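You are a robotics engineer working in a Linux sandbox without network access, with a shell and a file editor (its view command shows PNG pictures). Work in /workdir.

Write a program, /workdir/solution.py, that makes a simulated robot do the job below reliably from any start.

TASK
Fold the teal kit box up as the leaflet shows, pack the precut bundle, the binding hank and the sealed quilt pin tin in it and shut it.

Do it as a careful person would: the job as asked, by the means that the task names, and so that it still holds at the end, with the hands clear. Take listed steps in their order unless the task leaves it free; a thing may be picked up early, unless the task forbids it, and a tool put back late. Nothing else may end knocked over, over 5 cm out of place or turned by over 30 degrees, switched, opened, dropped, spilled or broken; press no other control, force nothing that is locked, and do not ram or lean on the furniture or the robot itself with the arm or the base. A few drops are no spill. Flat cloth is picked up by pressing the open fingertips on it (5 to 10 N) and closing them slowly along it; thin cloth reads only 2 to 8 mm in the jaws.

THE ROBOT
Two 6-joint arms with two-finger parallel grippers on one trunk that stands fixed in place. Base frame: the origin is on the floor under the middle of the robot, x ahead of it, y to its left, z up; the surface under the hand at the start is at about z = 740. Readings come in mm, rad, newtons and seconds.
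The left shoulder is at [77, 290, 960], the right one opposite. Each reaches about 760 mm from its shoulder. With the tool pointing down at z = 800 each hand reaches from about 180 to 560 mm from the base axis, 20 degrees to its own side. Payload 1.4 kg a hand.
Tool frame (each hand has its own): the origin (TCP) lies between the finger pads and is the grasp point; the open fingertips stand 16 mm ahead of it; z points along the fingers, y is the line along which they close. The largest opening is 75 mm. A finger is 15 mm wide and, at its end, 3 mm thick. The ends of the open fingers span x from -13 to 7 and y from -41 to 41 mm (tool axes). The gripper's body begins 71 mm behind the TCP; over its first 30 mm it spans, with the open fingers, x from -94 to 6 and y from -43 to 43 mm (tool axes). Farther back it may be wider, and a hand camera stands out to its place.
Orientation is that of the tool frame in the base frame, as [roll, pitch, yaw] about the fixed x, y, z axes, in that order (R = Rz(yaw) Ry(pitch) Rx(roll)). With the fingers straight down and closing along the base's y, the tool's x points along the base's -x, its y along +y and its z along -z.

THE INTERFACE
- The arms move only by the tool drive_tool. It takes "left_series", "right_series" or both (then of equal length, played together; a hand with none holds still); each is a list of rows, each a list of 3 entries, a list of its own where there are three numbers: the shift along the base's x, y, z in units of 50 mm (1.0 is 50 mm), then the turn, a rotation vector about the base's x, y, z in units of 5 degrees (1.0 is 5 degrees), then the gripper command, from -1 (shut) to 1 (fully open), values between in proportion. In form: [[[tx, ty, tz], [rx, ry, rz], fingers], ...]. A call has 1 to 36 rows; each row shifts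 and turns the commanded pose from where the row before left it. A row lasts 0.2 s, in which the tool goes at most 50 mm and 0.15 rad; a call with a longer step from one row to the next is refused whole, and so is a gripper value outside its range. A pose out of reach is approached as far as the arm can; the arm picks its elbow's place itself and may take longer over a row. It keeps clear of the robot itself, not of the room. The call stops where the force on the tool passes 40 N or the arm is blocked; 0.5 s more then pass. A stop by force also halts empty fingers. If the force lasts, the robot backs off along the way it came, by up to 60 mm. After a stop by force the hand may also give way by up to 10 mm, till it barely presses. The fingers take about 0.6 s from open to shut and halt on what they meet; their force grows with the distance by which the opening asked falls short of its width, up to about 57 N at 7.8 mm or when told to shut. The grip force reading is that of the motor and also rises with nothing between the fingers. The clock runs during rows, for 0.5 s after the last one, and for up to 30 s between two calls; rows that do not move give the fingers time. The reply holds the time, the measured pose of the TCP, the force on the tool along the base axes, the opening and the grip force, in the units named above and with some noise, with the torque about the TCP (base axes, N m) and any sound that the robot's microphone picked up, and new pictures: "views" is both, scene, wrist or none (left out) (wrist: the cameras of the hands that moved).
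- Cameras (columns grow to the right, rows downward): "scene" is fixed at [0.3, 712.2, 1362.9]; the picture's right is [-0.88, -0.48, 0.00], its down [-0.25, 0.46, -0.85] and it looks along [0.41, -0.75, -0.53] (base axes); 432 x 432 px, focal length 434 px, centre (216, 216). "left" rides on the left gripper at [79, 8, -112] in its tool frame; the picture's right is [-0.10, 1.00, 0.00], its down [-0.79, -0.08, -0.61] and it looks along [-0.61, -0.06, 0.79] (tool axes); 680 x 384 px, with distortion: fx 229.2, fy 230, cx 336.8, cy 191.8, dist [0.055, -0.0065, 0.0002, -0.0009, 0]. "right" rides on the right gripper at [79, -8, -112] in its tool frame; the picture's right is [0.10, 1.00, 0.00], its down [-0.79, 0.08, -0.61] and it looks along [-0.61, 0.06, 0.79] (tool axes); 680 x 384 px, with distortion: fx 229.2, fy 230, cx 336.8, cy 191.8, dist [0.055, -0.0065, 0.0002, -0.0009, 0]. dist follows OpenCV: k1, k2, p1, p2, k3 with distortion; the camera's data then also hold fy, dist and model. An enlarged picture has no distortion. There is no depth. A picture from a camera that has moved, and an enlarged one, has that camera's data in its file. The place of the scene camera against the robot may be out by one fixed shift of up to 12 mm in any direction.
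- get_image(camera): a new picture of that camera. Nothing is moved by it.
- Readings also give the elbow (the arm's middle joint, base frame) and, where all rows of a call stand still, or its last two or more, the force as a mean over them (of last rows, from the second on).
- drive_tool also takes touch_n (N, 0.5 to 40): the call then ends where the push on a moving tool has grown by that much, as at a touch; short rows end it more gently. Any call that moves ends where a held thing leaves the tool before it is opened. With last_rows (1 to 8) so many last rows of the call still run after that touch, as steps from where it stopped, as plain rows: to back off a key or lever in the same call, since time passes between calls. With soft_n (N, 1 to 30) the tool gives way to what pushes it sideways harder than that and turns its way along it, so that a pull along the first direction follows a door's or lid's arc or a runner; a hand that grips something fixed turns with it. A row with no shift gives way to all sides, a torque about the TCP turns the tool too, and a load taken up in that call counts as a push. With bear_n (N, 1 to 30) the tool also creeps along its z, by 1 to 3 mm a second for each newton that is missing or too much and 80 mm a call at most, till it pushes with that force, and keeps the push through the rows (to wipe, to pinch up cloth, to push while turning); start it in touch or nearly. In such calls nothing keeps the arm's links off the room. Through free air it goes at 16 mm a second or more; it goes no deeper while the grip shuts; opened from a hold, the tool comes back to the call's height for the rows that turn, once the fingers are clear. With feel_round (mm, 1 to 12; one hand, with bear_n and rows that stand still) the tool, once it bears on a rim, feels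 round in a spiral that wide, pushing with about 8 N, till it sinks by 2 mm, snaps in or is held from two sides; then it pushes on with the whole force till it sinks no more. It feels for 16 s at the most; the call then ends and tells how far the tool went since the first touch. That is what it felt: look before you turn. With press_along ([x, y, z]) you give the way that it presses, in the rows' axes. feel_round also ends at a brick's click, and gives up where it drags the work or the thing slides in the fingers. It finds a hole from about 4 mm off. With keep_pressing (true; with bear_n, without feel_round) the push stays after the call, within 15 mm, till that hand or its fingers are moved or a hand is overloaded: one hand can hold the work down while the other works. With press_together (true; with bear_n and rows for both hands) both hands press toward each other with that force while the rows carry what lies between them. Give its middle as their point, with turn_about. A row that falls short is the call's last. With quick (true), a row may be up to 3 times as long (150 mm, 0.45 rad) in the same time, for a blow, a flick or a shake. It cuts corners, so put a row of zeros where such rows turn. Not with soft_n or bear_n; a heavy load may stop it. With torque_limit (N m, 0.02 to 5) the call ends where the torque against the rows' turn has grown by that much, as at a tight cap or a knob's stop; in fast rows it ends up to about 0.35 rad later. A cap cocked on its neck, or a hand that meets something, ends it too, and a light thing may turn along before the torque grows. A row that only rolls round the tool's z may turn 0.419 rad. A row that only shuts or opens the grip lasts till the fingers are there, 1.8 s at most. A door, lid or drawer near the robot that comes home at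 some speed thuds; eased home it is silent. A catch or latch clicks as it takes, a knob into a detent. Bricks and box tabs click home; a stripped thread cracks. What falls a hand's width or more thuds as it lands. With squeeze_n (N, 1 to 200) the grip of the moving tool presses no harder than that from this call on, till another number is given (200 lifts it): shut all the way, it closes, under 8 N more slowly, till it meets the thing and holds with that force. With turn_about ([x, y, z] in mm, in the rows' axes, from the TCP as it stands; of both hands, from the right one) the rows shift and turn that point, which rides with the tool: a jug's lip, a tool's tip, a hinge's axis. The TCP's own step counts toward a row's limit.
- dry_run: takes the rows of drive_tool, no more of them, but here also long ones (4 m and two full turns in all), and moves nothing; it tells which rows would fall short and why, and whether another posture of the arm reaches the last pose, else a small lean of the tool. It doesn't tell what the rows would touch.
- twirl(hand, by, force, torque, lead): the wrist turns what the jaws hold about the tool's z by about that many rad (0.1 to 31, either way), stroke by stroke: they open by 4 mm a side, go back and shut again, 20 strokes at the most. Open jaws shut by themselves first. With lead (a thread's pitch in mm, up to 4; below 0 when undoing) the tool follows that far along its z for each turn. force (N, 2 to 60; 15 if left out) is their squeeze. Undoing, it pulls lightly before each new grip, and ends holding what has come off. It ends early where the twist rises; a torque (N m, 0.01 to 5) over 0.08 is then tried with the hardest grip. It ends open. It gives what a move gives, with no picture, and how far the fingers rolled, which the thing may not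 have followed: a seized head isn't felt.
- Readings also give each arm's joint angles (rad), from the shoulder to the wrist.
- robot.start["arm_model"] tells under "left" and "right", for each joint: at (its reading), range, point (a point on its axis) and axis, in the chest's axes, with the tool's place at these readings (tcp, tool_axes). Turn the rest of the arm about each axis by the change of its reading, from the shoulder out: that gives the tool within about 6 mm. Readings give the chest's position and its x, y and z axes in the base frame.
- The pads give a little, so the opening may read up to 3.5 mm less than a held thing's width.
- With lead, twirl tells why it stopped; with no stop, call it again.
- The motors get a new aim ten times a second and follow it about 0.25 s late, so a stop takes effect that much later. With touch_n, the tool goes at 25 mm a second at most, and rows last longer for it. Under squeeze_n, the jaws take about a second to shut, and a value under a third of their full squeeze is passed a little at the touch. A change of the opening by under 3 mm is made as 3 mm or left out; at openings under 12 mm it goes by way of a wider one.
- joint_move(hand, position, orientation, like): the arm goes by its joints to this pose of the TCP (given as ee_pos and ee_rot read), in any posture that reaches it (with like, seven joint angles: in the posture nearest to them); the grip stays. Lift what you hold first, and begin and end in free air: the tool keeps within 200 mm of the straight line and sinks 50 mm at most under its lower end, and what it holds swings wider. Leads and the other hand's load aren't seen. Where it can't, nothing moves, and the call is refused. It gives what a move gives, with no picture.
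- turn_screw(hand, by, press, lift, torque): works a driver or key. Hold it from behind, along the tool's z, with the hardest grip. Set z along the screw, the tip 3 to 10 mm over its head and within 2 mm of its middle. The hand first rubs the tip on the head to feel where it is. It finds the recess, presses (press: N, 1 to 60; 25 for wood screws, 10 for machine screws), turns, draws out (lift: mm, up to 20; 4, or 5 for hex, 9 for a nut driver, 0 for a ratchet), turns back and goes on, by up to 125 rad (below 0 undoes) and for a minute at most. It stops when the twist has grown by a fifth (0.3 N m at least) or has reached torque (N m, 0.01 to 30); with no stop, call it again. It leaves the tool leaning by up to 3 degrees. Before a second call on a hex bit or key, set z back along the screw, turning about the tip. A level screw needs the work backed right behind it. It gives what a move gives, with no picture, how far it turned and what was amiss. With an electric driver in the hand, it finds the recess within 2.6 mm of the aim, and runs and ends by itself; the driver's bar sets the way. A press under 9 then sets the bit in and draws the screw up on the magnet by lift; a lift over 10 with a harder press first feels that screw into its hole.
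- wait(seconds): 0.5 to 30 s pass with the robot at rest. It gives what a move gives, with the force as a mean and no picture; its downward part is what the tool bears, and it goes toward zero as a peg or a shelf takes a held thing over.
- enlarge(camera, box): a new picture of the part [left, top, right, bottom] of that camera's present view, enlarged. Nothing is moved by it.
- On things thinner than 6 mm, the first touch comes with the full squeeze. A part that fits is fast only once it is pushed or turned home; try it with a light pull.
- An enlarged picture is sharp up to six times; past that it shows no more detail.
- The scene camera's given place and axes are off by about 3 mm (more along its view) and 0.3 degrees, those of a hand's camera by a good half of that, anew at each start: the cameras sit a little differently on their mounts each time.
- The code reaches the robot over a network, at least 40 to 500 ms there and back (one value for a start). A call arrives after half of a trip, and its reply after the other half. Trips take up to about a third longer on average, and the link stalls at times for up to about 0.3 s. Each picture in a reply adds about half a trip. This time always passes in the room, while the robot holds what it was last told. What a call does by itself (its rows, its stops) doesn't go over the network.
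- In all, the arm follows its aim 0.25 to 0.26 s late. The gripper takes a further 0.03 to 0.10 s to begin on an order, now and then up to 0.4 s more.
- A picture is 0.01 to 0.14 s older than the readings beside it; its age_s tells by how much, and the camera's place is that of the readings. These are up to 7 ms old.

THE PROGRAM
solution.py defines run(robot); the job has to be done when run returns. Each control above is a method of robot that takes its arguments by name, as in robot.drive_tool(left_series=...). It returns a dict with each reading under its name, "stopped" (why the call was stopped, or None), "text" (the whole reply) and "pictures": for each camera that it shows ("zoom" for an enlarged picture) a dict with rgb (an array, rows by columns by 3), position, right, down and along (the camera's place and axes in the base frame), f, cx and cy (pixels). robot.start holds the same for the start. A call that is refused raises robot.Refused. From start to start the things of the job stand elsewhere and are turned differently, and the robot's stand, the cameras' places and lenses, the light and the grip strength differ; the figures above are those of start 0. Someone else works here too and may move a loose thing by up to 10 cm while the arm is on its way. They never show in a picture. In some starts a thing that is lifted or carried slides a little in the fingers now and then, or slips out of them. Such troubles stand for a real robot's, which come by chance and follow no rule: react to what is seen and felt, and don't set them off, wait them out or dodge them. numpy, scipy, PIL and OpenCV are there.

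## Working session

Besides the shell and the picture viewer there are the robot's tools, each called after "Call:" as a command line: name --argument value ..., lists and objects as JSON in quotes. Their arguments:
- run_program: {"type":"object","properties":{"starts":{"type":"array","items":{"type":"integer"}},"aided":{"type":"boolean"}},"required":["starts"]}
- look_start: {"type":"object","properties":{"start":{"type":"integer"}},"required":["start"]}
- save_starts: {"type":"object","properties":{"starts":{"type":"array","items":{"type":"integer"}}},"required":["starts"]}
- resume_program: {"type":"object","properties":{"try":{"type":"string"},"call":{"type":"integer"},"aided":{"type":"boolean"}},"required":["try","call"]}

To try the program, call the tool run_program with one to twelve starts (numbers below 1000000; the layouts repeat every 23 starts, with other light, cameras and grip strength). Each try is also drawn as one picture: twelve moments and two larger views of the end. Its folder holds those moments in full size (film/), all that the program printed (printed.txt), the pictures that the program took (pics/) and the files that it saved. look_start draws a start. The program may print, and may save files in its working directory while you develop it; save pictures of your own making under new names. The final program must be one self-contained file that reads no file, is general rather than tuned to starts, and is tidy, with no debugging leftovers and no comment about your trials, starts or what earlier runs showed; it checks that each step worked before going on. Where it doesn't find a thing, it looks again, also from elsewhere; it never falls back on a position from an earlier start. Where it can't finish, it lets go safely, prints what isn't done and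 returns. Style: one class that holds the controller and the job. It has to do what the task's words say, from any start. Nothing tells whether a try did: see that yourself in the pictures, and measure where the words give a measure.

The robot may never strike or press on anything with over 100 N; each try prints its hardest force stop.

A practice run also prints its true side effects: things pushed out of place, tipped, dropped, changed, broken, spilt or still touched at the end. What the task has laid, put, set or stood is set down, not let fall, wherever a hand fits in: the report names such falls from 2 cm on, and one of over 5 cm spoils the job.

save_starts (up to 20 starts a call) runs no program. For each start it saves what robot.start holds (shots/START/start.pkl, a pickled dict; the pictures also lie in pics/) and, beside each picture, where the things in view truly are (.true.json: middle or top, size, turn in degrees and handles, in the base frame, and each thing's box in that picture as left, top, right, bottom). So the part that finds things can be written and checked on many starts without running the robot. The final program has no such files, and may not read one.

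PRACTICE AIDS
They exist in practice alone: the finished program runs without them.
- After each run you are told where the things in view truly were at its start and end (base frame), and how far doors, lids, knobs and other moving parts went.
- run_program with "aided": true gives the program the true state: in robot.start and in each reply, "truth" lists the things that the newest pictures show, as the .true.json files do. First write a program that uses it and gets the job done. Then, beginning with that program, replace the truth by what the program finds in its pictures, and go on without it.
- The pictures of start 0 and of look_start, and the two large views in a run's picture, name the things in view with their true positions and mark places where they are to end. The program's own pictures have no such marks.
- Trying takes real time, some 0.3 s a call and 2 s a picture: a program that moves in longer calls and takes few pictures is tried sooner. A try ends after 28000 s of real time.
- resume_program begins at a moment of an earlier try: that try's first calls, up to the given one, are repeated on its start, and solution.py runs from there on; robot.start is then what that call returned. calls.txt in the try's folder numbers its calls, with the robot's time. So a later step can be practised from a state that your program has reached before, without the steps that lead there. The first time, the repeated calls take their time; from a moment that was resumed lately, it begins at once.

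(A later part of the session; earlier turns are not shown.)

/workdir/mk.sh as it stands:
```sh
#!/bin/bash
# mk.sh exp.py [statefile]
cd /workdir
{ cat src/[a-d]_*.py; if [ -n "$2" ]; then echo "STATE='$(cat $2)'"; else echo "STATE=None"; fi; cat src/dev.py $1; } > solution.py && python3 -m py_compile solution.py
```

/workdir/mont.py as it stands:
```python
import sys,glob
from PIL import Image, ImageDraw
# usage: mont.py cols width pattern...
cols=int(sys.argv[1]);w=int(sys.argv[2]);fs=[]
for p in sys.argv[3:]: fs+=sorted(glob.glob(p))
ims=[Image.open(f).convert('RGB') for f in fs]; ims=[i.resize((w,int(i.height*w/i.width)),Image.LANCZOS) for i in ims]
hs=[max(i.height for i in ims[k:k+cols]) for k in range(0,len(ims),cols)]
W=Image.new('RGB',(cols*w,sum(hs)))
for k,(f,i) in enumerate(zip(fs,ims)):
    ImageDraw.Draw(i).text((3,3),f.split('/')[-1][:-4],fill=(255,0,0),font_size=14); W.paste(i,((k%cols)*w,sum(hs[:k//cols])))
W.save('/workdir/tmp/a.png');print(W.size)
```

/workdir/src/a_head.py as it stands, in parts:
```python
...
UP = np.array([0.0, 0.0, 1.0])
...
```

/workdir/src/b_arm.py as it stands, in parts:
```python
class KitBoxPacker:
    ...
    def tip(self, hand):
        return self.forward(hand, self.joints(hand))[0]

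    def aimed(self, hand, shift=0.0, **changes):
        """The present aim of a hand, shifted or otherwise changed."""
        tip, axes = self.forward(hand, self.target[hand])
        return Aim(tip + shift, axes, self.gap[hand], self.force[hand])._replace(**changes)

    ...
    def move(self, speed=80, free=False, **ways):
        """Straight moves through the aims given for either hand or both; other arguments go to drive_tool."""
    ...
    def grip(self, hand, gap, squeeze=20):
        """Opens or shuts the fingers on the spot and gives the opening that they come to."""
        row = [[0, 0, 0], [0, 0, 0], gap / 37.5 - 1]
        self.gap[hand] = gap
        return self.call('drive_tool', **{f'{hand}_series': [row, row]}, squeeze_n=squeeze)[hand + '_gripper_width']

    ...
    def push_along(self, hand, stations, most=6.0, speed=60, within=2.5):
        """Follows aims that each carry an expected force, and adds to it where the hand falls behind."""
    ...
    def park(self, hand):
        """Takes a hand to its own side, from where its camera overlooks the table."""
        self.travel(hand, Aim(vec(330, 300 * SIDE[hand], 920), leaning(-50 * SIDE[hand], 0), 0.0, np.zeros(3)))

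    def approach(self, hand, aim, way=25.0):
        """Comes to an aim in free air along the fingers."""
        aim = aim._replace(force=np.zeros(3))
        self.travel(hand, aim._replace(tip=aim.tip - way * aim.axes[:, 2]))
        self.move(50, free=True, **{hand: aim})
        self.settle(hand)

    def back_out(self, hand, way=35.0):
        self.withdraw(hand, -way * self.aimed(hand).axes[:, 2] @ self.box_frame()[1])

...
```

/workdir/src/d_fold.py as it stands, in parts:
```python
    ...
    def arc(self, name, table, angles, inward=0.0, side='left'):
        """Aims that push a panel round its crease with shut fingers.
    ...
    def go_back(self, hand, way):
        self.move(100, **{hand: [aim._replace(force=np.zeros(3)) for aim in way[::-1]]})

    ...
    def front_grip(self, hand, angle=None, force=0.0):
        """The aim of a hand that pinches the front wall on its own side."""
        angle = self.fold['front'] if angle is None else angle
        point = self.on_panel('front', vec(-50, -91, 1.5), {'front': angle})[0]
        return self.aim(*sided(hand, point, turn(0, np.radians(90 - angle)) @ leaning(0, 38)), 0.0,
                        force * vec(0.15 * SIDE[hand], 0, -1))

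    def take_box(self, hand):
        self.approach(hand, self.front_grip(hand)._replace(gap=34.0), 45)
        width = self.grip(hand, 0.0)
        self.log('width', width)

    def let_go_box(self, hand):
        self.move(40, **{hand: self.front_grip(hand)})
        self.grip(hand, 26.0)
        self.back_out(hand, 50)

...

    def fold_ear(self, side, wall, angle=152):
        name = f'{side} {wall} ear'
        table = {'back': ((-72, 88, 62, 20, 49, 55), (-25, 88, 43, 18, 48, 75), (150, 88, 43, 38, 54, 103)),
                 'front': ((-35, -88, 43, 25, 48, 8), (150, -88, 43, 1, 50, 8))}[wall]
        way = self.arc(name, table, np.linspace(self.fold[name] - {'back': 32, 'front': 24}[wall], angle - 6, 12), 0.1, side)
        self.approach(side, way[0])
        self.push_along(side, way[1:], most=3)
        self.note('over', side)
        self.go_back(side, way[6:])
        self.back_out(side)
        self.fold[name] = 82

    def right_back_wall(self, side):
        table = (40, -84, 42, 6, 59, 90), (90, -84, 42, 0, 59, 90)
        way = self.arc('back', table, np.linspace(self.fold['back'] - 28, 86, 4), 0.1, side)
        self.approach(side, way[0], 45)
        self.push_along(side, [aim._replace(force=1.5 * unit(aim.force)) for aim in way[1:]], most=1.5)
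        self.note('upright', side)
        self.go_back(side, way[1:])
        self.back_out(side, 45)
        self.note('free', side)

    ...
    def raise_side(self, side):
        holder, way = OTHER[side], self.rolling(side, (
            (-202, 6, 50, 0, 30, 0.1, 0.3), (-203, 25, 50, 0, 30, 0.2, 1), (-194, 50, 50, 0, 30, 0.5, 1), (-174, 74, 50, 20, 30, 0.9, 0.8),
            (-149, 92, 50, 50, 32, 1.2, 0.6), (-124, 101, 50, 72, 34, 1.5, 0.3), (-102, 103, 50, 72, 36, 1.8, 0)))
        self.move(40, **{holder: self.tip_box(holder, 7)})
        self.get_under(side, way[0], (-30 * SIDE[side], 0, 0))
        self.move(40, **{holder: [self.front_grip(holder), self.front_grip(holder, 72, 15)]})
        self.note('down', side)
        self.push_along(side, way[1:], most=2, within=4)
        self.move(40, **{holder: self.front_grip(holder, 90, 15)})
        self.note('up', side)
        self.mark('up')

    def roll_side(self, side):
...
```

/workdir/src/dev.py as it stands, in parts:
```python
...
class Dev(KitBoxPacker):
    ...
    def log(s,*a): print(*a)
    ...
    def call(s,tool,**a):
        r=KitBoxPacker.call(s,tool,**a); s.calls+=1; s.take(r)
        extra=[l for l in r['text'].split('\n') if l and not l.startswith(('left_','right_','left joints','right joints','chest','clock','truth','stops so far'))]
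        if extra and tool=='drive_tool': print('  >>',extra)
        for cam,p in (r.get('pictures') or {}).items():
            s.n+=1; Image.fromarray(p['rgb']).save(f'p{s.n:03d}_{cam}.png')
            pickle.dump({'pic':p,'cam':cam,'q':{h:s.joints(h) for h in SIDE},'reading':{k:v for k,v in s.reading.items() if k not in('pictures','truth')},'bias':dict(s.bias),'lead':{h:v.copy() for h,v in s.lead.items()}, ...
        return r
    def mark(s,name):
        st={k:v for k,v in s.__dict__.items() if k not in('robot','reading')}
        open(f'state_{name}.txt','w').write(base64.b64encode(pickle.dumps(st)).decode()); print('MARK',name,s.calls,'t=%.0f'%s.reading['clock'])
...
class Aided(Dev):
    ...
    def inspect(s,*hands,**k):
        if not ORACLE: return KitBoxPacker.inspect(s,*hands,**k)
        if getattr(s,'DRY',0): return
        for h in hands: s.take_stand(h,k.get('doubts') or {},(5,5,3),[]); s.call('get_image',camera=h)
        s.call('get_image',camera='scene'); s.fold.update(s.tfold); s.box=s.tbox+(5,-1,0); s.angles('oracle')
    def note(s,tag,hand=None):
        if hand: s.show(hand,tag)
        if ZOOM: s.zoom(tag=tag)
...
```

View /workdir/tmp/a.png

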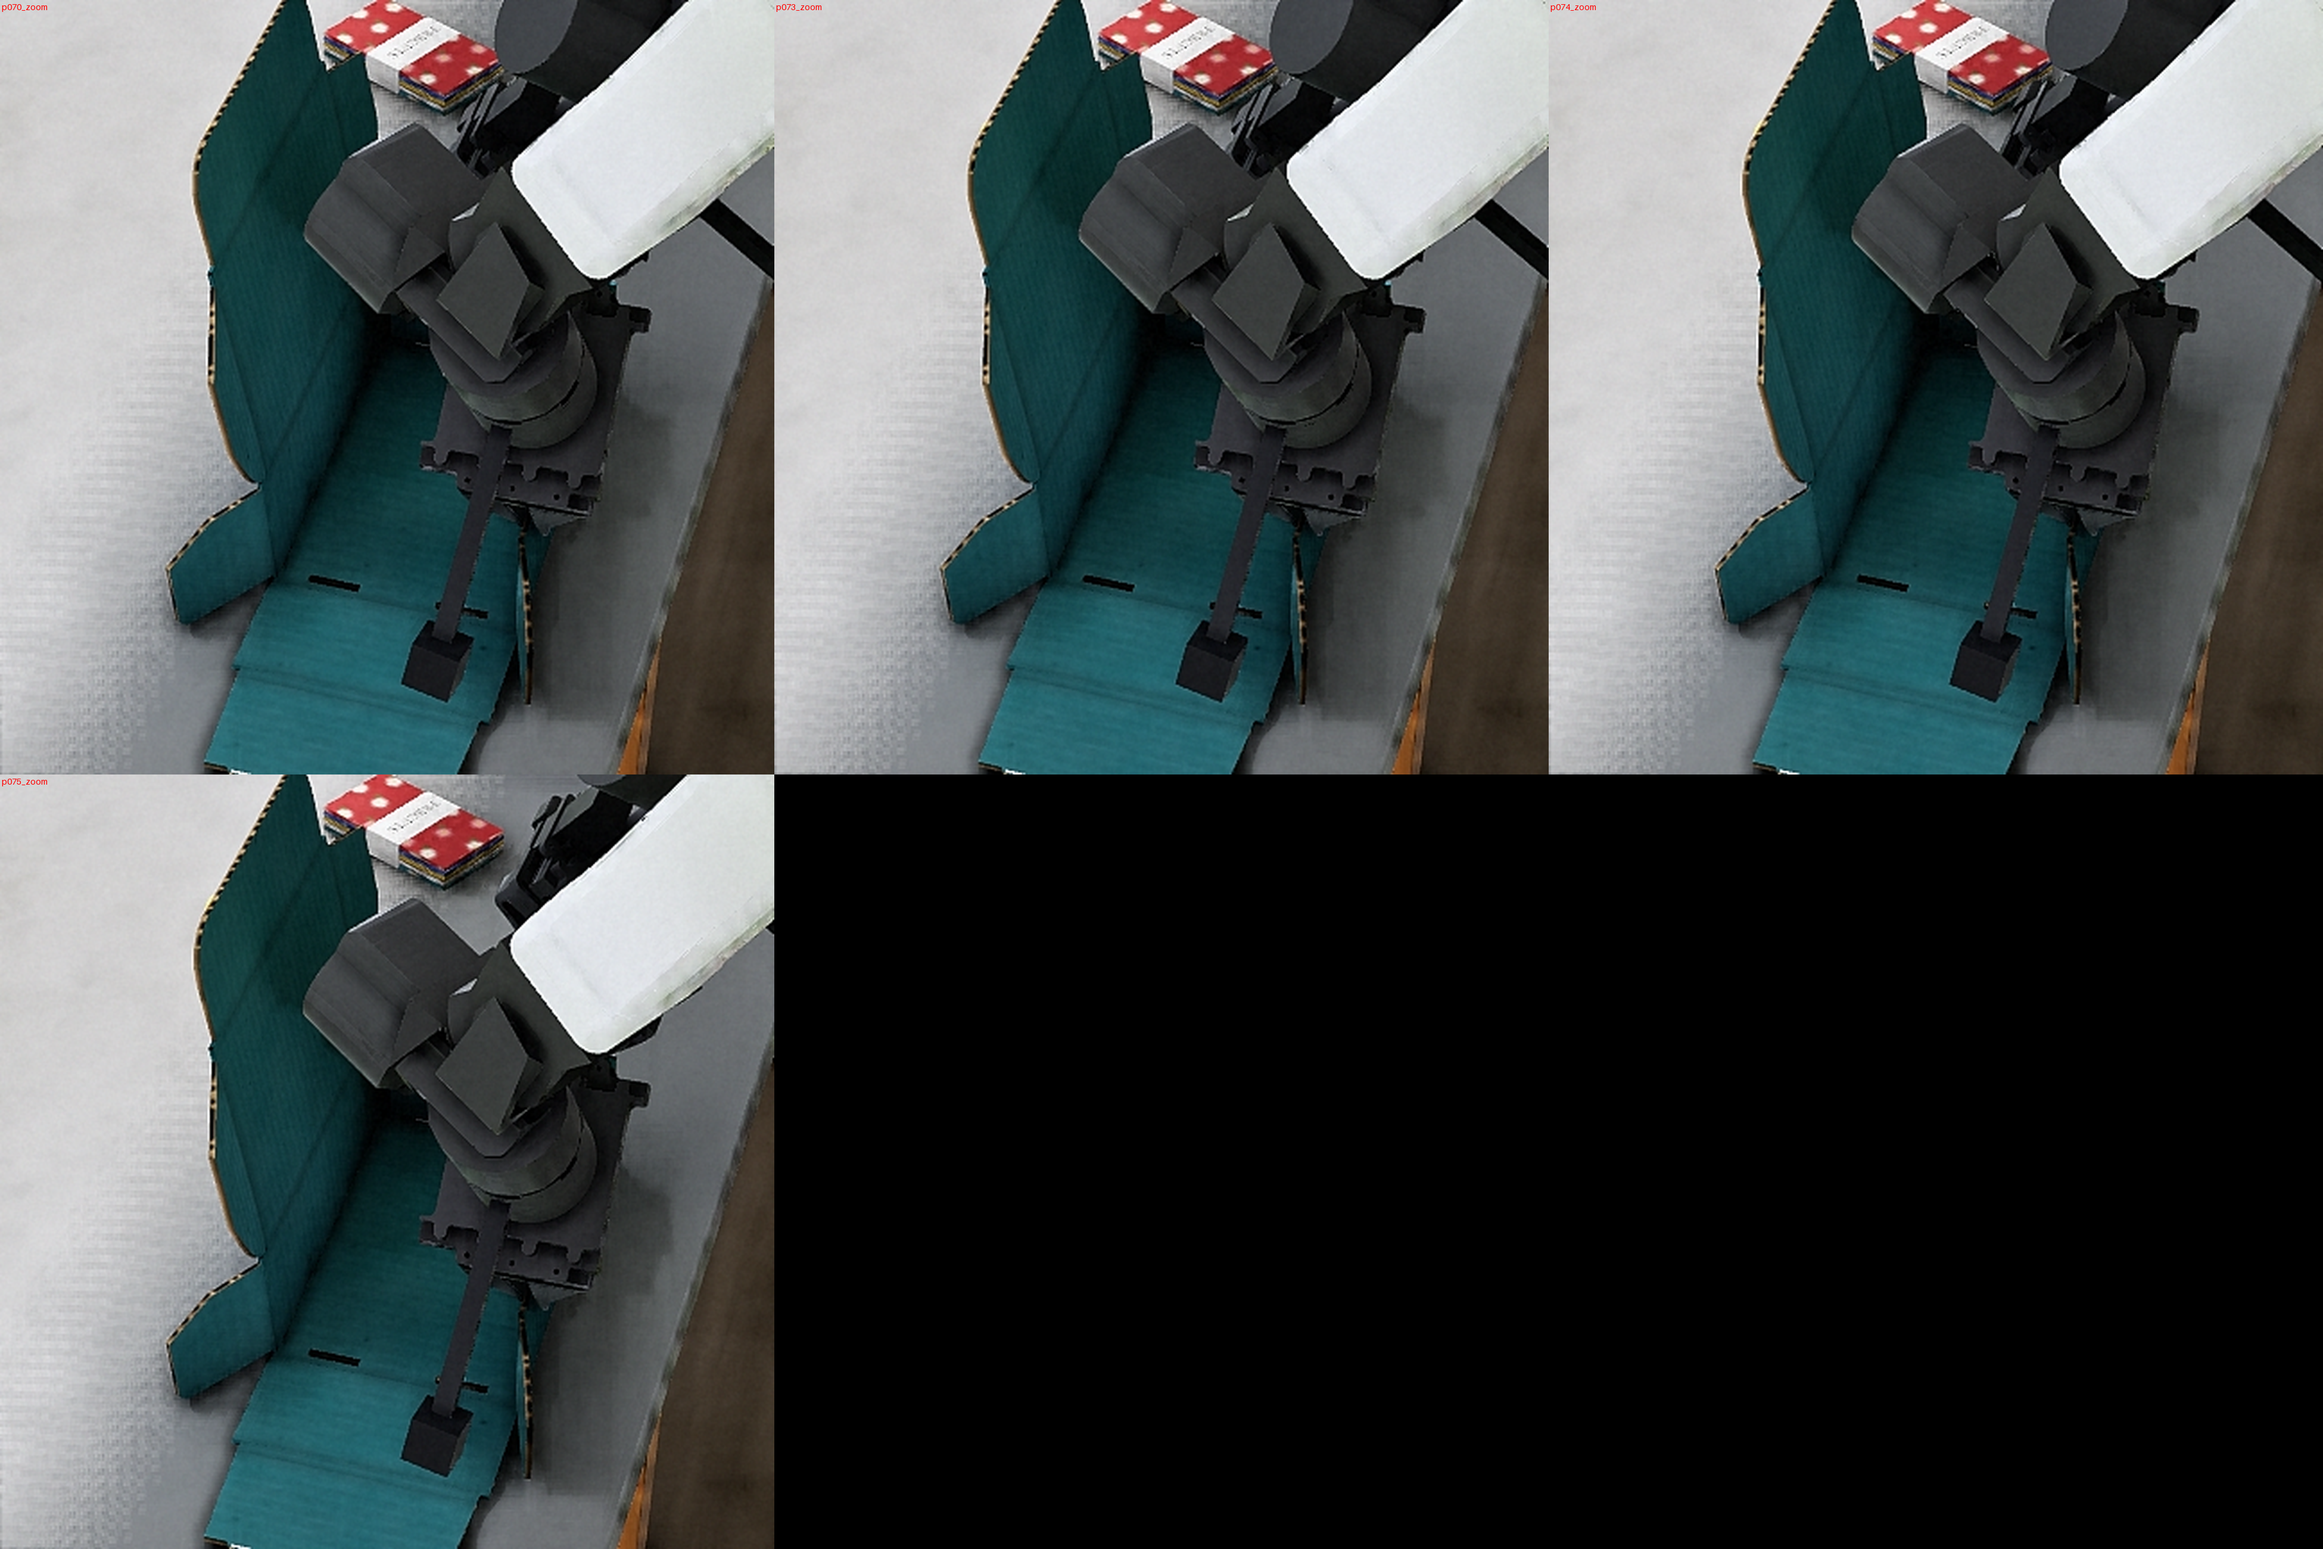

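```bash
cd /workdir && python3 - <<'E'
import re
s=open('src/d_fold.py').read()
old=s[s.index("    def fold_ear("):s.index("    def right_back_wall")]
new='''    def fold_ear(self, side, wall, angle=170):
        name = f'{side} {wall} ear'
        table = {'back': ((-72, 88, 62, 20, 49, 55), (-25, 88, 43, 18, 48, 75), (150, 88, 43, 38, 54, 103)),
                 'front': ((-35, -88, 43, 25, 48, 8), (150, -88, 43, 1, 50, 8))}[wall]
        way = self.arc(name, table, np.linspace(self.fold[name] - {'back': 32, 'front': 24}[wall], angle - 6, 13), 0.1, side)
        self.approach(side, way[0])
        self.push_along(side, way[1:], most=4)
        self.note('over', side)
        self.go_back(side, way[6:])
        self.back_out(side)
        self.fold[name] = 88

'''
s=s.replace(old,new)
s=s.replace("self.move(40, **{holder: [self.front_grip(holder), self.front_grip(holder, 72, 15)]})","self.move(40, **{holder: [self.front_grip(holder), self.front_grip(holder, 86 if self.fold[f'{holder} inner'] > 45 else 72, 15)]})")
open('src/d_fold.py','w').write(s)
s=open('src/dev.py').read()
s=s.replace("        if extra and tool=='drive_tool': print('  >>',extra)","        if extra and tool=='drive_tool': print('  >>',extra)\n        if 'click' in r['text'].lower(): print('  CLICK')")
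open('src/dev.py','w').write(s)
E
cat > src/e1.py <<'E'
def run(robot):
    global TRACE; TRACE=False
    d=Aided(robot); d.fold.update(d.tfold)
    d.let_go_box('left')
    print([k for k in d.reading if not k.startswith(('left','right'))])
    d.inspect('right',doubts={'right top':20,'right inner':20,'back':5,'front':5}); d.park('left')
    d.take_box('right'); d.note('taken')
    d.fold_ear('left','back'); d.note('free'); d.fold_ear('left','front'); d.note('free'); d.mark('e')
    d.inspect('left',doubts={'left back ear':10,'left front ear':10,'back':5})
    d.raise_side('left')
    d.roll_side('left'); d.note('end'); d.let_go_box('right'); d.inspect('left','right',doubts={'right top':20,'left top':20}); d.mark('f')
E
./mk.sh src/e1.py runs/053_start19/state_d.txt && python3 dry.py
```

```text
['stopped', 'text', 'clock', 'chest position', 'chest axes', 'pictures', 'arm_model']
width 74.9
mark e
mark up
width 74.9
mark pinch
mark f
dry ok
```

Call:
resume_program --try "053_start19" --call 334 --aided true

```text
start 19: the program ran to its end; ended at 703 s after 106 calls; force stops 0; side effects: none; picture: runs/054_start19/film.png
truly, at the start (base frame, mm): teal kit box middle [463.0, -45.0, 741.0], turned -81.0 degrees; precut bundle middle [567.0, -341.0, 749.0], turned 65.0 degrees; teal kit box inside top [466.0, -44.0, 743.0], turned -81.0 degrees; binding hank middle [555.0, 411.0, 748.0], turned -178.0 degrees; sealed quilt pin tin middle [630.0, -224.0, 748.0], turned -167.0 degrees; teal kit box left front ear middle [357.0, 61.0, 741.0], turned to -0.0 degrees (shut 90.0, open 0.0); teal kit box left wall top middle [437.0, 113.0, 741.0], turned to 0.0 degrees (shut 90.0, open 0.0); teal kit box left inner wall middle [432.0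, 144.0, 741.0], turned to 0.0 degrees (shut 90.0, open 0.0); teal kit box left outer wall middle [442.0, 81.0, 741.0], turned to -0.0 degrees (shut 90.0, open 0.0); teal kit box right front ear middle [396.0, -178.0, 741.0], turned to -0.0 degrees (shut 90.0, open 0.0); teal kit box front wall middle [376.0, -59.0, 741.0], turned to 0.0 degrees (shut 90.0, open 0.0); teal kit box left back ear middle [529.0, 88.0, 741.0], turned to 0.0 degrees (shut 90.0, open 0.0); teal kit box right outer wall middle [483.0, -171.0, 741.0], turned to -0.0 degrees (shut 90.0, open 0.0); teal kit box right wall top middle [488.0, -203.0, 741.0], turned to 0.0 degrees (shut 90.0, open 0.0); teal kit box right inner wall middle [493.0, -234.0, 741.0], turned to 0.0 degrees (shut 90.0, open 0.0); teal kit box back wall middle [550.0, -31.0, 741.0], turned to -0.0 degrees (shut 90.0, open 0.0)
truly, at the end (base frame, mm): teal kit box middle [457.0, -8.0, 741.0], turned -90.0 degrees; precut bundle middle [567.0, -341.0, 749.0], turned 65.0 degrees; teal kit box inside top [461.0, -8.0, 743.0], turned -90.0 degrees; binding hank middle [555.0, 411.0, 748.0], turned -178.0 degrees; sealed quilt pin tin middle [630.0, -224.0, 748.0], turned -167.0 degrees; teal kit box left inner wall middle [456.0, 101.0, 810.0], turned to 36.8 degrees (shut 90.0, open 0.0); teal kit box left lid wing middle [525.0, 100.0, 858.0], turned to 12.8 degrees (shut 90.0, open 0.0); teal kit box right wall top middle [458.0, -103.0, 801.0], turned to 71.8 degrees (shut 90.0, open 0.0); teal kit box left front ear middle [422.0, 87.0, 770.0], turned to 89.4 degrees (shut 90.0, open 0.0); teal kit box left wall top middle [456.0, 125.0, 790.0], turned to 56.6 degrees (shut 90.0, open 0.0); teal kit box left outer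 wall middle [456.0, 109.0, 764.0], turned to 51.6 degrees (shut 90.0, open 0.0); teal kit box left back ear middle [491.0, 88.0, 771.0], turned to 89.2 degrees (shut 90.0, open 0.0); teal kit box right lid wing middle [531.0, -116.0, 857.0], turned to 0.0 degrees (shut 90.0, open 0.0); teal kit box lid middle [530.0, -7.0, 856.0], turned to -5.1 degrees (shut 90.0, open 0.0); teal kit box right inner wall middle [458.0, -99.0, 773.0], turned to 107.2 degrees (shut 90.0, open 0.0); teal kit box front wall middle [397.0, -8.0, 770.0], turned to 88.0 degrees (shut 90.0, open 0.0)
truly, parts that move: teal kit box left front ear turns from 90 (shut) to 0 (open) degrees: -0 at the start, -17.8 to 160.7 on the way, 89.4 at the end; teal kit box left wall top turns from 90 (shut) to 0 (open) degrees: 0 at the start, 0 to 96.3 on the way, 56.6 at the end; teal kit box left inner wall turns from 90 (shut) to 0 (open) degrees: 0 at the start, 0 to 66 on the way, 36.8 at the end; teal kit box left outer wall turns from 90 (shut) to 0 (open) degrees: -0 at the start, -0 to 90.5 on the way, 51.6 at the end; teal kit box right front ear turns from 90 (shut) to 0 (open) degrees: -0 at the start, -0 to 90 on the way, 89.6 at the end; teal kit box front wall turns from 90 (shut) to 0 (open) degrees: 0 at the start, 0 to 91.5 on the way, 88 at the end; teal kit box left back ear turns from 90 (shut) to 0 (open) degrees: 0 at the start, -37.2 to 172 on the way, 89.2 at the end; teal kit box right outer wall turns from 90 (shut) to 0 (open) degrees: -0 at the start, -0 to 90.4 on the way, 89.8 at the end
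back=83 lid=-5 lfe=-18? lbe=172 lw=13 lt=1 li=1? rfe=90 rbe=90 ro=90 rt=72 ri=107
free [455.  -7. -91.] 0 front=89 back=83? lid=-5? lfe=-18 lbe=90 lw=13 lt=1 li=1 rfe=90 rbe=90 ro=90 rt=72 ri=107
over l p=[-55.9 -45.4  28.5] err=[-7.7  0.3 -7. ] F=[ 0.4 -2.  -0. ] w=0.0
over [453.  -5. -89.] 0 front=89 back=83 lid=-5? lfe=161 lbe=90 lw=13? lt=1 li=1 rfe=90 rbe=90 ro=90 rt=72 ri=107
free [454.  -6. -90.] 0 front=90 back=83? lid=-5? lfe=91 lbe=90 lw=13 lt=1 li=1 rfe=90 rbe=90 ro=90 rt=72 ri=107
MARK e 388 t=638
oracle [454.  -6. -90.] 0 front=90 back=83 lid=-5 lfe=91 lbe=90 lw=13 lt=1 li=1? rfe=90? rbe=90 ro=90 rt=72 ri=107
down l p=[-200.     5.2    6.3] err=[1.9 2.2 0.2] F=[1. 0. 0.] w=0.0
down [453.  -6. -91.] 0 front=87 back=83 lid=-5? lfe=91 lbe=90 lw=13? lo=10 lt=5 li=4 rfe=90? rbe=90 ro=90 rt=72 ri=107
up l p=[-122.8    1.9   78. ] err=[-1.   3.3  4.6] F=[ 0.4 -0.   0. ] w=72.1
up [453.  -6. -91.] 0 front=91 back=83 lid=-5? lfe=91 lbe=90 lw=13 lo=88 lt=6 li=6 rfe=90? rbe=90 ro=90 rt=72 ri=107
MARK up 407 t=667
width 21.7
pinch l p=[-89.    5.5  27.7] err=[3.5 2.5 1.6] F=[ 0.3  0.  -1. ] w=21.7
pinch [454.  -6. -91.] 0 front=91 back=86? lid=-5? lfe=91 lbe=90 lw=13 lo=90 lt=96 li=64 rfe=90? rbe=90 ro=90 rt=72 ri=107
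MARK pinch 419 t=679
press l p=[-90.1   4.3  26.2] err=[2.4 1.3 3.2] F=[ 0.  0. -8.] w=21.7
press [454.  -6. -91.] 0 front=91 back=86? lid=-5? lfe=91 lbe=90 lw=13 lo=90 lt=96 li=64 rfe=90? rbe=90 ro=90 rt=72 ri=107
press l p=[-91.2   3.6  25.6] err=[1.3 0.6 5.6] F=[  0.   0. -14.] w=21.7
press [454.  -6. -91.] 0 front=91 back=86? lid=-5? lfe=91 lbe=90 lw=13 lo=90 lt=96 li=64 rfe=90? rbe=90 ro=90 rt=72 ri=107
press l p=[-90.6   4.6  25.7] err=[1.9 1.7 8.7] F=[  0.   0. -20.] w=21.7
press [454.  -6. -91.] 0 front=91 back=86? lid=-5? lfe=91 lbe=90 lw=13 lo=89 lt=96 li=64 rfe=90? rbe=90 ro=90 rt=72 ri=107
press l p=[-90.7   4.6  24.8] err=[ 1.7  1.6 10.8] F=[  0.   0. -26.] w=22.0
press [454.  -6. -91.] 0 front=91 back=86? lid=-5? lfe=91 lbe=90 lw=13 lo=89 lt=96 li=64 rfe=90? rbe=90 ro=90 rt=72 ri=107
open l p=[-82.9   9.   30.7] err=[7.8 4.4 5.8] F=[0. 0. 0.] w=39.9
open [454.  -6. -91.] 0 front=91 back=86 lid=-5? lfe=89 lbe=89 lw=13? lo=88 lt=88 li=54 rfe=90? rbe=90 ro=90 rt=72 ri=107
end [454.  -6. -91.] 0 front=91 back=86? lid=-5? lfe=89 lbe=89 lw=13 lo=65 lt=63 li=39 rfe=90? rbe=90 ro=90 rt=72 ri=107
oracle [457.  -8. -90.] 0 front=88 back=86? lid=-5 lfe=89 lbe=89 lw=13 lo=52 lt=57 li=37 rfe=90? rbe=90? ro=90? rt=72 ri=107
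MARK f 440 t=703
```

```bash
cd /workdir && head -20 runs/054_start19/printed.txt | cut -c1-220; ls runs/054_start19/*.png; python3 mont.py 3 640 runs/054_start19/p0{76,77}_*.png runs/054_start19/p08[89]_*.png runs/054_start19/p09[5-9]*.png
```

```text
['stopped', 'text', 'clock', 'chest position', 'chest axes', 'truth', 'pictures']
oracle [454.  -4. -90.] 0 front=89 back=83 lid=-5? lfe=-18 lbe=-37 lw=13 lo=1 lt=1 li=1 rfe=90 rbe=90? ro=90? rt=72 ri=108
width 2.8
taken [452.  -4. -90.] 0 front=89 back=83 lid=-5 lfe=-18 lbe=-37 lw=13? lt=1? li=1? rfe=90 rbe=90 ro=90 rt=72 ri=107
over l p=[-52.8  52.6  34.6] err=[-2.   0.5 -0.5] F=[ 0.2  1.1 -0.1] w=0.0
over [456.  -7. -91.] 0 front=89 back=83 lid=-5 lfe=-18? lbe=172 lw=13 lt=1 li=1? rfe=90 rbe=90 ro=90 rt=72 ri=107
free [455.  -7. -91.] 0 front=89 back=83? lid=-5? lfe=-18 lbe=90 lw=13 lt=1 li=1 rfe=90 rbe=90 ro=90 rt=72 ri=107
over l p=[-55.9 -45.4  28.5] err=[-7.7  0.3 -7. ] F=[ 0.4 -2.  -0. ] w=0.0
over [453.  -5. -89.] 0 front=89 back=83 lid=-5? lfe=161 lbe=90 lw=13? lt=1 li=1 rfe=90 rbe=90 ro=90 rt=72 ri=107
free [454.  -6. -90.] 0 front=90 back=83? lid=-5? lfe=91 lbe=90 lw=13 lt=1 li=1 rfe=90 rbe=90 ro=90 rt=72 ri=107
MARK e 388 t=638
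oracle [454.  -6. -90.] 0 front=90 back=83 lid=-5 lfe=91 lbe=90 lw=13 lt=1 li=1? rfe=90? rbe=90 ro=90 rt=72 ri=107
down l p=[-200.     5.2    6.3] err=[1.9 2.2 0.2] F=[1. 0. 0.] w=0.0
down [453.  -6. -91.] 0 front=87 back=83 lid=-5? lfe=91 lbe=90 lw=13? lo=10 lt=5 li=4 rfe=90? rbe=90 ro=90 rt=72 ri=107
up l p=[-122.8    1.9   78. ] err=[-1.   3.3  4.6] F=[ 0.4 -0.   0. ] w=72.1
up [453.  -6. -91.] 0 front=91 back=83 lid=-5? lfe=91 lbe=90 lw=13 lo=88 lt=6 li=6 rfe=90? rbe=90 ro=90 rt=72 ri=107
MARK up 407 t=667
width 21.7
pinch l p=[-89.    5.5  27.7] err=[3.5 2.5 1.6] F=[ 0.3  0.  -1. ] w=21.7
pinch [454.  -6. -91.] 0 front=91 back=86? lid=-5? lfe=91 lbe=90 lw=13 lo=90 lt=96 li=64 rfe=90? rbe=90 ro=90 rt=72 ri=107
runs/054_start19/film.png
runs/054_start19/p076_right.png
runs/054_start19/p077_scene.png
runs/054_start19/p078_zoom.png
runs/054_start19/p079_zoom.png
runs/054_start19/p080_zoom.png
runs/054_start19/p081_zoom.png
runs/054_start19/p082_zoom.png
runs/054_start19/p083_left.png
runs/054_start19/p084_scene.png
runs/054_start19/p085_zoom.png
runs/054_start19/p086_zoom.png
runs/054_start19/p087_zoom.png
runs/054_start19/p088_zoom.png
runs/054_start19/p089_zoom.png
runs/054_start19/p090_zoom.png
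runs/054_start19/p091_zoom.png
runs/054_start19/p092_zoom.png
runs/054_start19/p093_zoom.png
runs/054_start19/p094_left.png
runs/054_start19/p095_right.png
runs/054_start19/p096_scene.png
(1920, 1280)
```

View /workdir/tmp/a.png

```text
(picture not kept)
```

```bash
cd /workdir
cat > src/e1.py <<'E'
def run(robot):
    global TRACE; TRACE=False
    d=Aided(robot); d.fold.update(d.tfold); side='left'
    d.move(40,left=d.aimed(side,d.tip(side)-d.aimed(side).tip,force=1.0*UP))
    for f in (16,22,30,40):
        w=d.grip(side,0.0,f); d.log('width',f,w,d.reading['left_grip_force']); d.note('pinch',side)
        if w<11: break
    d.mark('p2')
    for force in (10,20):
        with suppress(Setback): d.move(40,left=d.aimed(side,-3*UP,force=-force*UP))
        d.note('press',side)
    d.move(40,left=d.aimed(side,d.tip(side)-d.aimed(side).tip,force=np.zeros(3)))
    d.grip(side,40.0); d.note('open',side); d.back_out(side,55)
    d.note('end'); d.let_go_box('right'); d.fold.update(d.tfold); d.park('left'); d.inspect('right',doubts={'right top':20,'left top':20}); d.mark('f')
E
./mk.sh src/e1.py runs/054_start19/state_pinch.txt && python3 dry.py
```

```text
width 16 74.9 0.0
width 22 74.9 0.0
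width 30 74.9 0.0
width 40 74.9 0.0
mark p2
mark f
dry ok
```

Call:
resume_program --try "054_start19" --call 419 --aided true

```text
start 19: the program ran to its end; ended at 708 s after 25 calls; force stops 0; side effects: none; picture: runs/055_start19/film.png
truly, at the start (base frame, mm): teal kit box middle [463.0, -45.0, 741.0], turned -81.0 degrees; precut bundle middle [567.0, -341.0, 749.0], turned 65.0 degrees; teal kit box inside top [466.0, -44.0, 743.0], turned -81.0 degrees; binding hank middle [555.0, 411.0, 748.0], turned -178.0 degrees; sealed quilt pin tin middle [630.0, -224.0, 748.0], turned -167.0 degrees; teal kit box left front ear middle [357.0, 61.0, 741.0], turned to -0.0 degrees (shut 90.0, open 0.0); teal kit box left wall top middle [437.0, 113.0, 741.0], turned to 0.0 degrees (shut 90.0, open 0.0); teal kit box left inner wall middle [432.0, 144.0, 741.0], turned to 0.0 degrees (shut 90.0, open 0.0); teal kit box left outer wall middle [442.0, 81.0, 741.0], turned to -0.0 degrees (shut 90.0, open 0.0); teal kit box right front ear middle [396.0, -178.0, 741.0], turned to -0.0 degrees (shut 90.0, open 0.0); teal kit box front wall middle [376.0, -59.0, 741.0], turned to 0.0 degrees (shut 90.0, open 0.0); teal kit box left back ear middle [529.0, 88.0, 741.0], turned to 0.0 degrees (shut 90.0, open 0.0); teal kit box right outer wall middle [483.0, -171.0, 741.0], turned to -0.0 degrees (shut 90.0, open 0.0); teal kit box right wall top middle [488.0, -203.0, 741.0], turned to 0.0 degrees (shut 90.0, open 0.0); teal kit box right inner wall middle [493.0, -234.0, 741.0], turned to 0.0 degrees (shut 90.0, open 0.0); teal kit box back wall middle [550.0, -31.0, 741.0], turned to -0.0 degrees (shut 90.0, open 0.0)
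truly, at the end (base frame, mm): teal kit box middle [457.0, -5.0, 741.0], turned -90.0 degrees; precut bundle middle [567.0, -341.0, 749.0], turned 65.0 degrees; teal kit box inside top [461.0, -5.0, 743.0], turned -90.0 degrees; binding hank middle [555.0, 411.0, 748.0], turned -178.0 degrees; sealed quilt pin tin middle [630.0, -224.0, 748.0], turned -167.0 degrees; teal kit box front wall middle [398.0, -5.0, 770.0], turned to 89.9 degrees (shut 90.0, open 0.0); teal kit box lid middle [530.0, -5.0, 856.0], turned to -5.1 degrees (shut 90.0, open 0.0); teal kit box right wall top middle [456.0, -100.0, 801.0], turned to 71.8 degrees (shut 90.0, open 0.0); teal kit box left inner wall middle [457.0, 99.0, 799.0], turned to 63.3 degrees (shut 90.0, open 0.0); teal kit box tuck flap middle [543.0, -5.0, 938.0], turned to 0.4 degrees (shut 90.0, open 0.0); teal kit box left front ear middle [425.0, 91.0, 769.0], turned to 89.1 degrees (shut 90.0, open 0.0); teal kit box right front ear middle [423.0, -100.0, 769.0], turned to 89.6 degrees (shut 90.0, open 0.0); teal kit box right inner wall middle [456.0, -96.0, 773.0], turned to 107.1 degrees (shut 90.0, open 0.0); teal kit box left lid wing middle [526.0, 103.0, 858.0], turned to 12.8 degrees (shut 90.0, open 0.0); teal kit box right outer wall middle [456.0, -103.0, 771.0], turned to 89.8 degrees (shut 90.0, open 0.0); teal kit box back wall middle [518.0, -5.0, 771.0], turned to 85.6 degrees (shut 90.0, open 0.0)
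truly, parts that move: teal kit box left front ear turns from 90 (shut) to 0 (open) degrees: -0 at the start, -17.8 to 160.7 on the way, 89.1 at the end; teal kit box left wall top turns from 90 (shut) to 0 (open) degrees: 0 at the start, 0 to 96 on the way, 54 at the end; teal kit box left inner wall turns from 90 (shut) to 0 (open) degrees: 0 at the start, 0 to 110.7 on the way, 63.3 at the end; teal kit box left outer wall turns from 90 (shut) to 0 (open) degrees: -0 at the start, -0 to 90.5 on the way, 51.9 at the end; teal kit box right front ear turns from 90 (shut) to 0 (open) degrees: -0 at the start, -0 to 89.6 on the way, 89.6 at the end; teal kit box front wall turns from 90 (shut) to 0 (open) degrees: 0 at the start, 0 to 91.3 on the way, 89.9 at the end; teal kit box left back ear turns from 90 (shut) to 0 (open) degrees: 0 at the start, -37.2 to 172 on the way, 87.1 at the end; teal kit box right outer wall turns from 90 (shut) to 0 (open) degrees: -0 at the start, -0 to 89.8 on the way, 89.8 at the end
width 16 21.0 15.2
pinch l p=[-89.5   5.9  28.3] err=[-0.6  0.4  0.7] F=[0. 0. 1.] w=21.0
pinch [453.  -6. -91.] 0 front=91 back=86? lid=-5? lfe=91 lbe=90 lw=13? lo=90 lt=94 li=68 rfe=90 rbe=90 ro=90 rt=72 ri=107
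width 22 20.3 19.8
pinch l p=[-89.7   5.7  28.2] err=[-0.7  0.2  0.6] F=[0. 0. 1.] w=20.3
pinch [453.  -6. -91.] 0 front=91 back=86? lid=-5? lfe=91 lbe=90 lw=13? lo=90 lt=89 li=73 rfe=90 rbe=90 ro=90 rt=72 ri=107
width 30 12.2 19.4
pinch l p=[-93.6   5.9  29.2] err=[-4.6  0.4  1.5] F=[0. 0. 1.] w=12.2
pinch [454.  -6. -91.] 0 front=91 back=86? lid=-5? lfe=91 lbe=91 lw=13? lo=90 lt=69 li=107 rfe=90 rbe=90 ro=90 rt=72 ri=107
width 40 8.8 35.0
pinch l p=[-94.6   5.4  29.1] err=[-5.6 -0.1  1.5] F=[0. 0. 1.] w=8.8
pinch [454.  -6. -91.] 0 front=91 back=86? lid=-5? lfe=90 lbe=90 lw=13? lo=90 lt=69 li=111 rfe=90 rbe=90 ro=90 rt=72 ri=107
MARK p2 428 t=686
press l p=[-96.8   3.7  27.8] err=[-7.8 -1.7  3.1] F=[  0.   0. -10.] w=8.8
press [454.  -6. -91.] 0 front=91 back=86? lid=-5? lfe=90 lbe=90 lw=13? lo=90 lt=69 li=111 rfe=90 rbe=90 ro=90 rt=72 ri=107
press l p=[-97.    3.7  27.8] err=[-8.1 -1.7  6.1] F=[  0.   0. -20.] w=8.8
press [454.  -6. -91.] 0 front=91 back=86? lid=-5? lfe=90 lbe=90 lw=13? lo=90 lt=70 li=110 rfe=90 rbe=90 ro=90 rt=72 ri=107
  >> ["left hand out of reach, approached as far as the arm can: row 1 (row 1: the arm can't take that pose from this posture; short by 0.0 mm and 0.052 rad)"]
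open l p=[-94.6   5.5  28.9] err=[2.4 1.8 1.1] F=[0. 0. 0.] w=39.5
open [454.  -6. -91.] 0 front=91 back=86? lid=-5? lfe=90 lbe=90 lw=13? lo=88 lt=69 li=88 rfe=90 rbe=90 ro=90 rt=72 ri=107
end [454.  -6. -91.] 0 front=91 back=86? lid=-5? lfe=89 lbe=87 lw=13? lo=52 lt=54 li=63 rfe=90 rbe=90 ro=90 rt=72 ri=107
oracle [457.  -5. -90.] 0 front=90 back=86 lid=-5 lfe=89 lbe=87? lw=13 lo=52? lt=54? li=63 rfe=90 rbe=90? ro=90 rt=72 ri=107
MARK f 444 t=708
```

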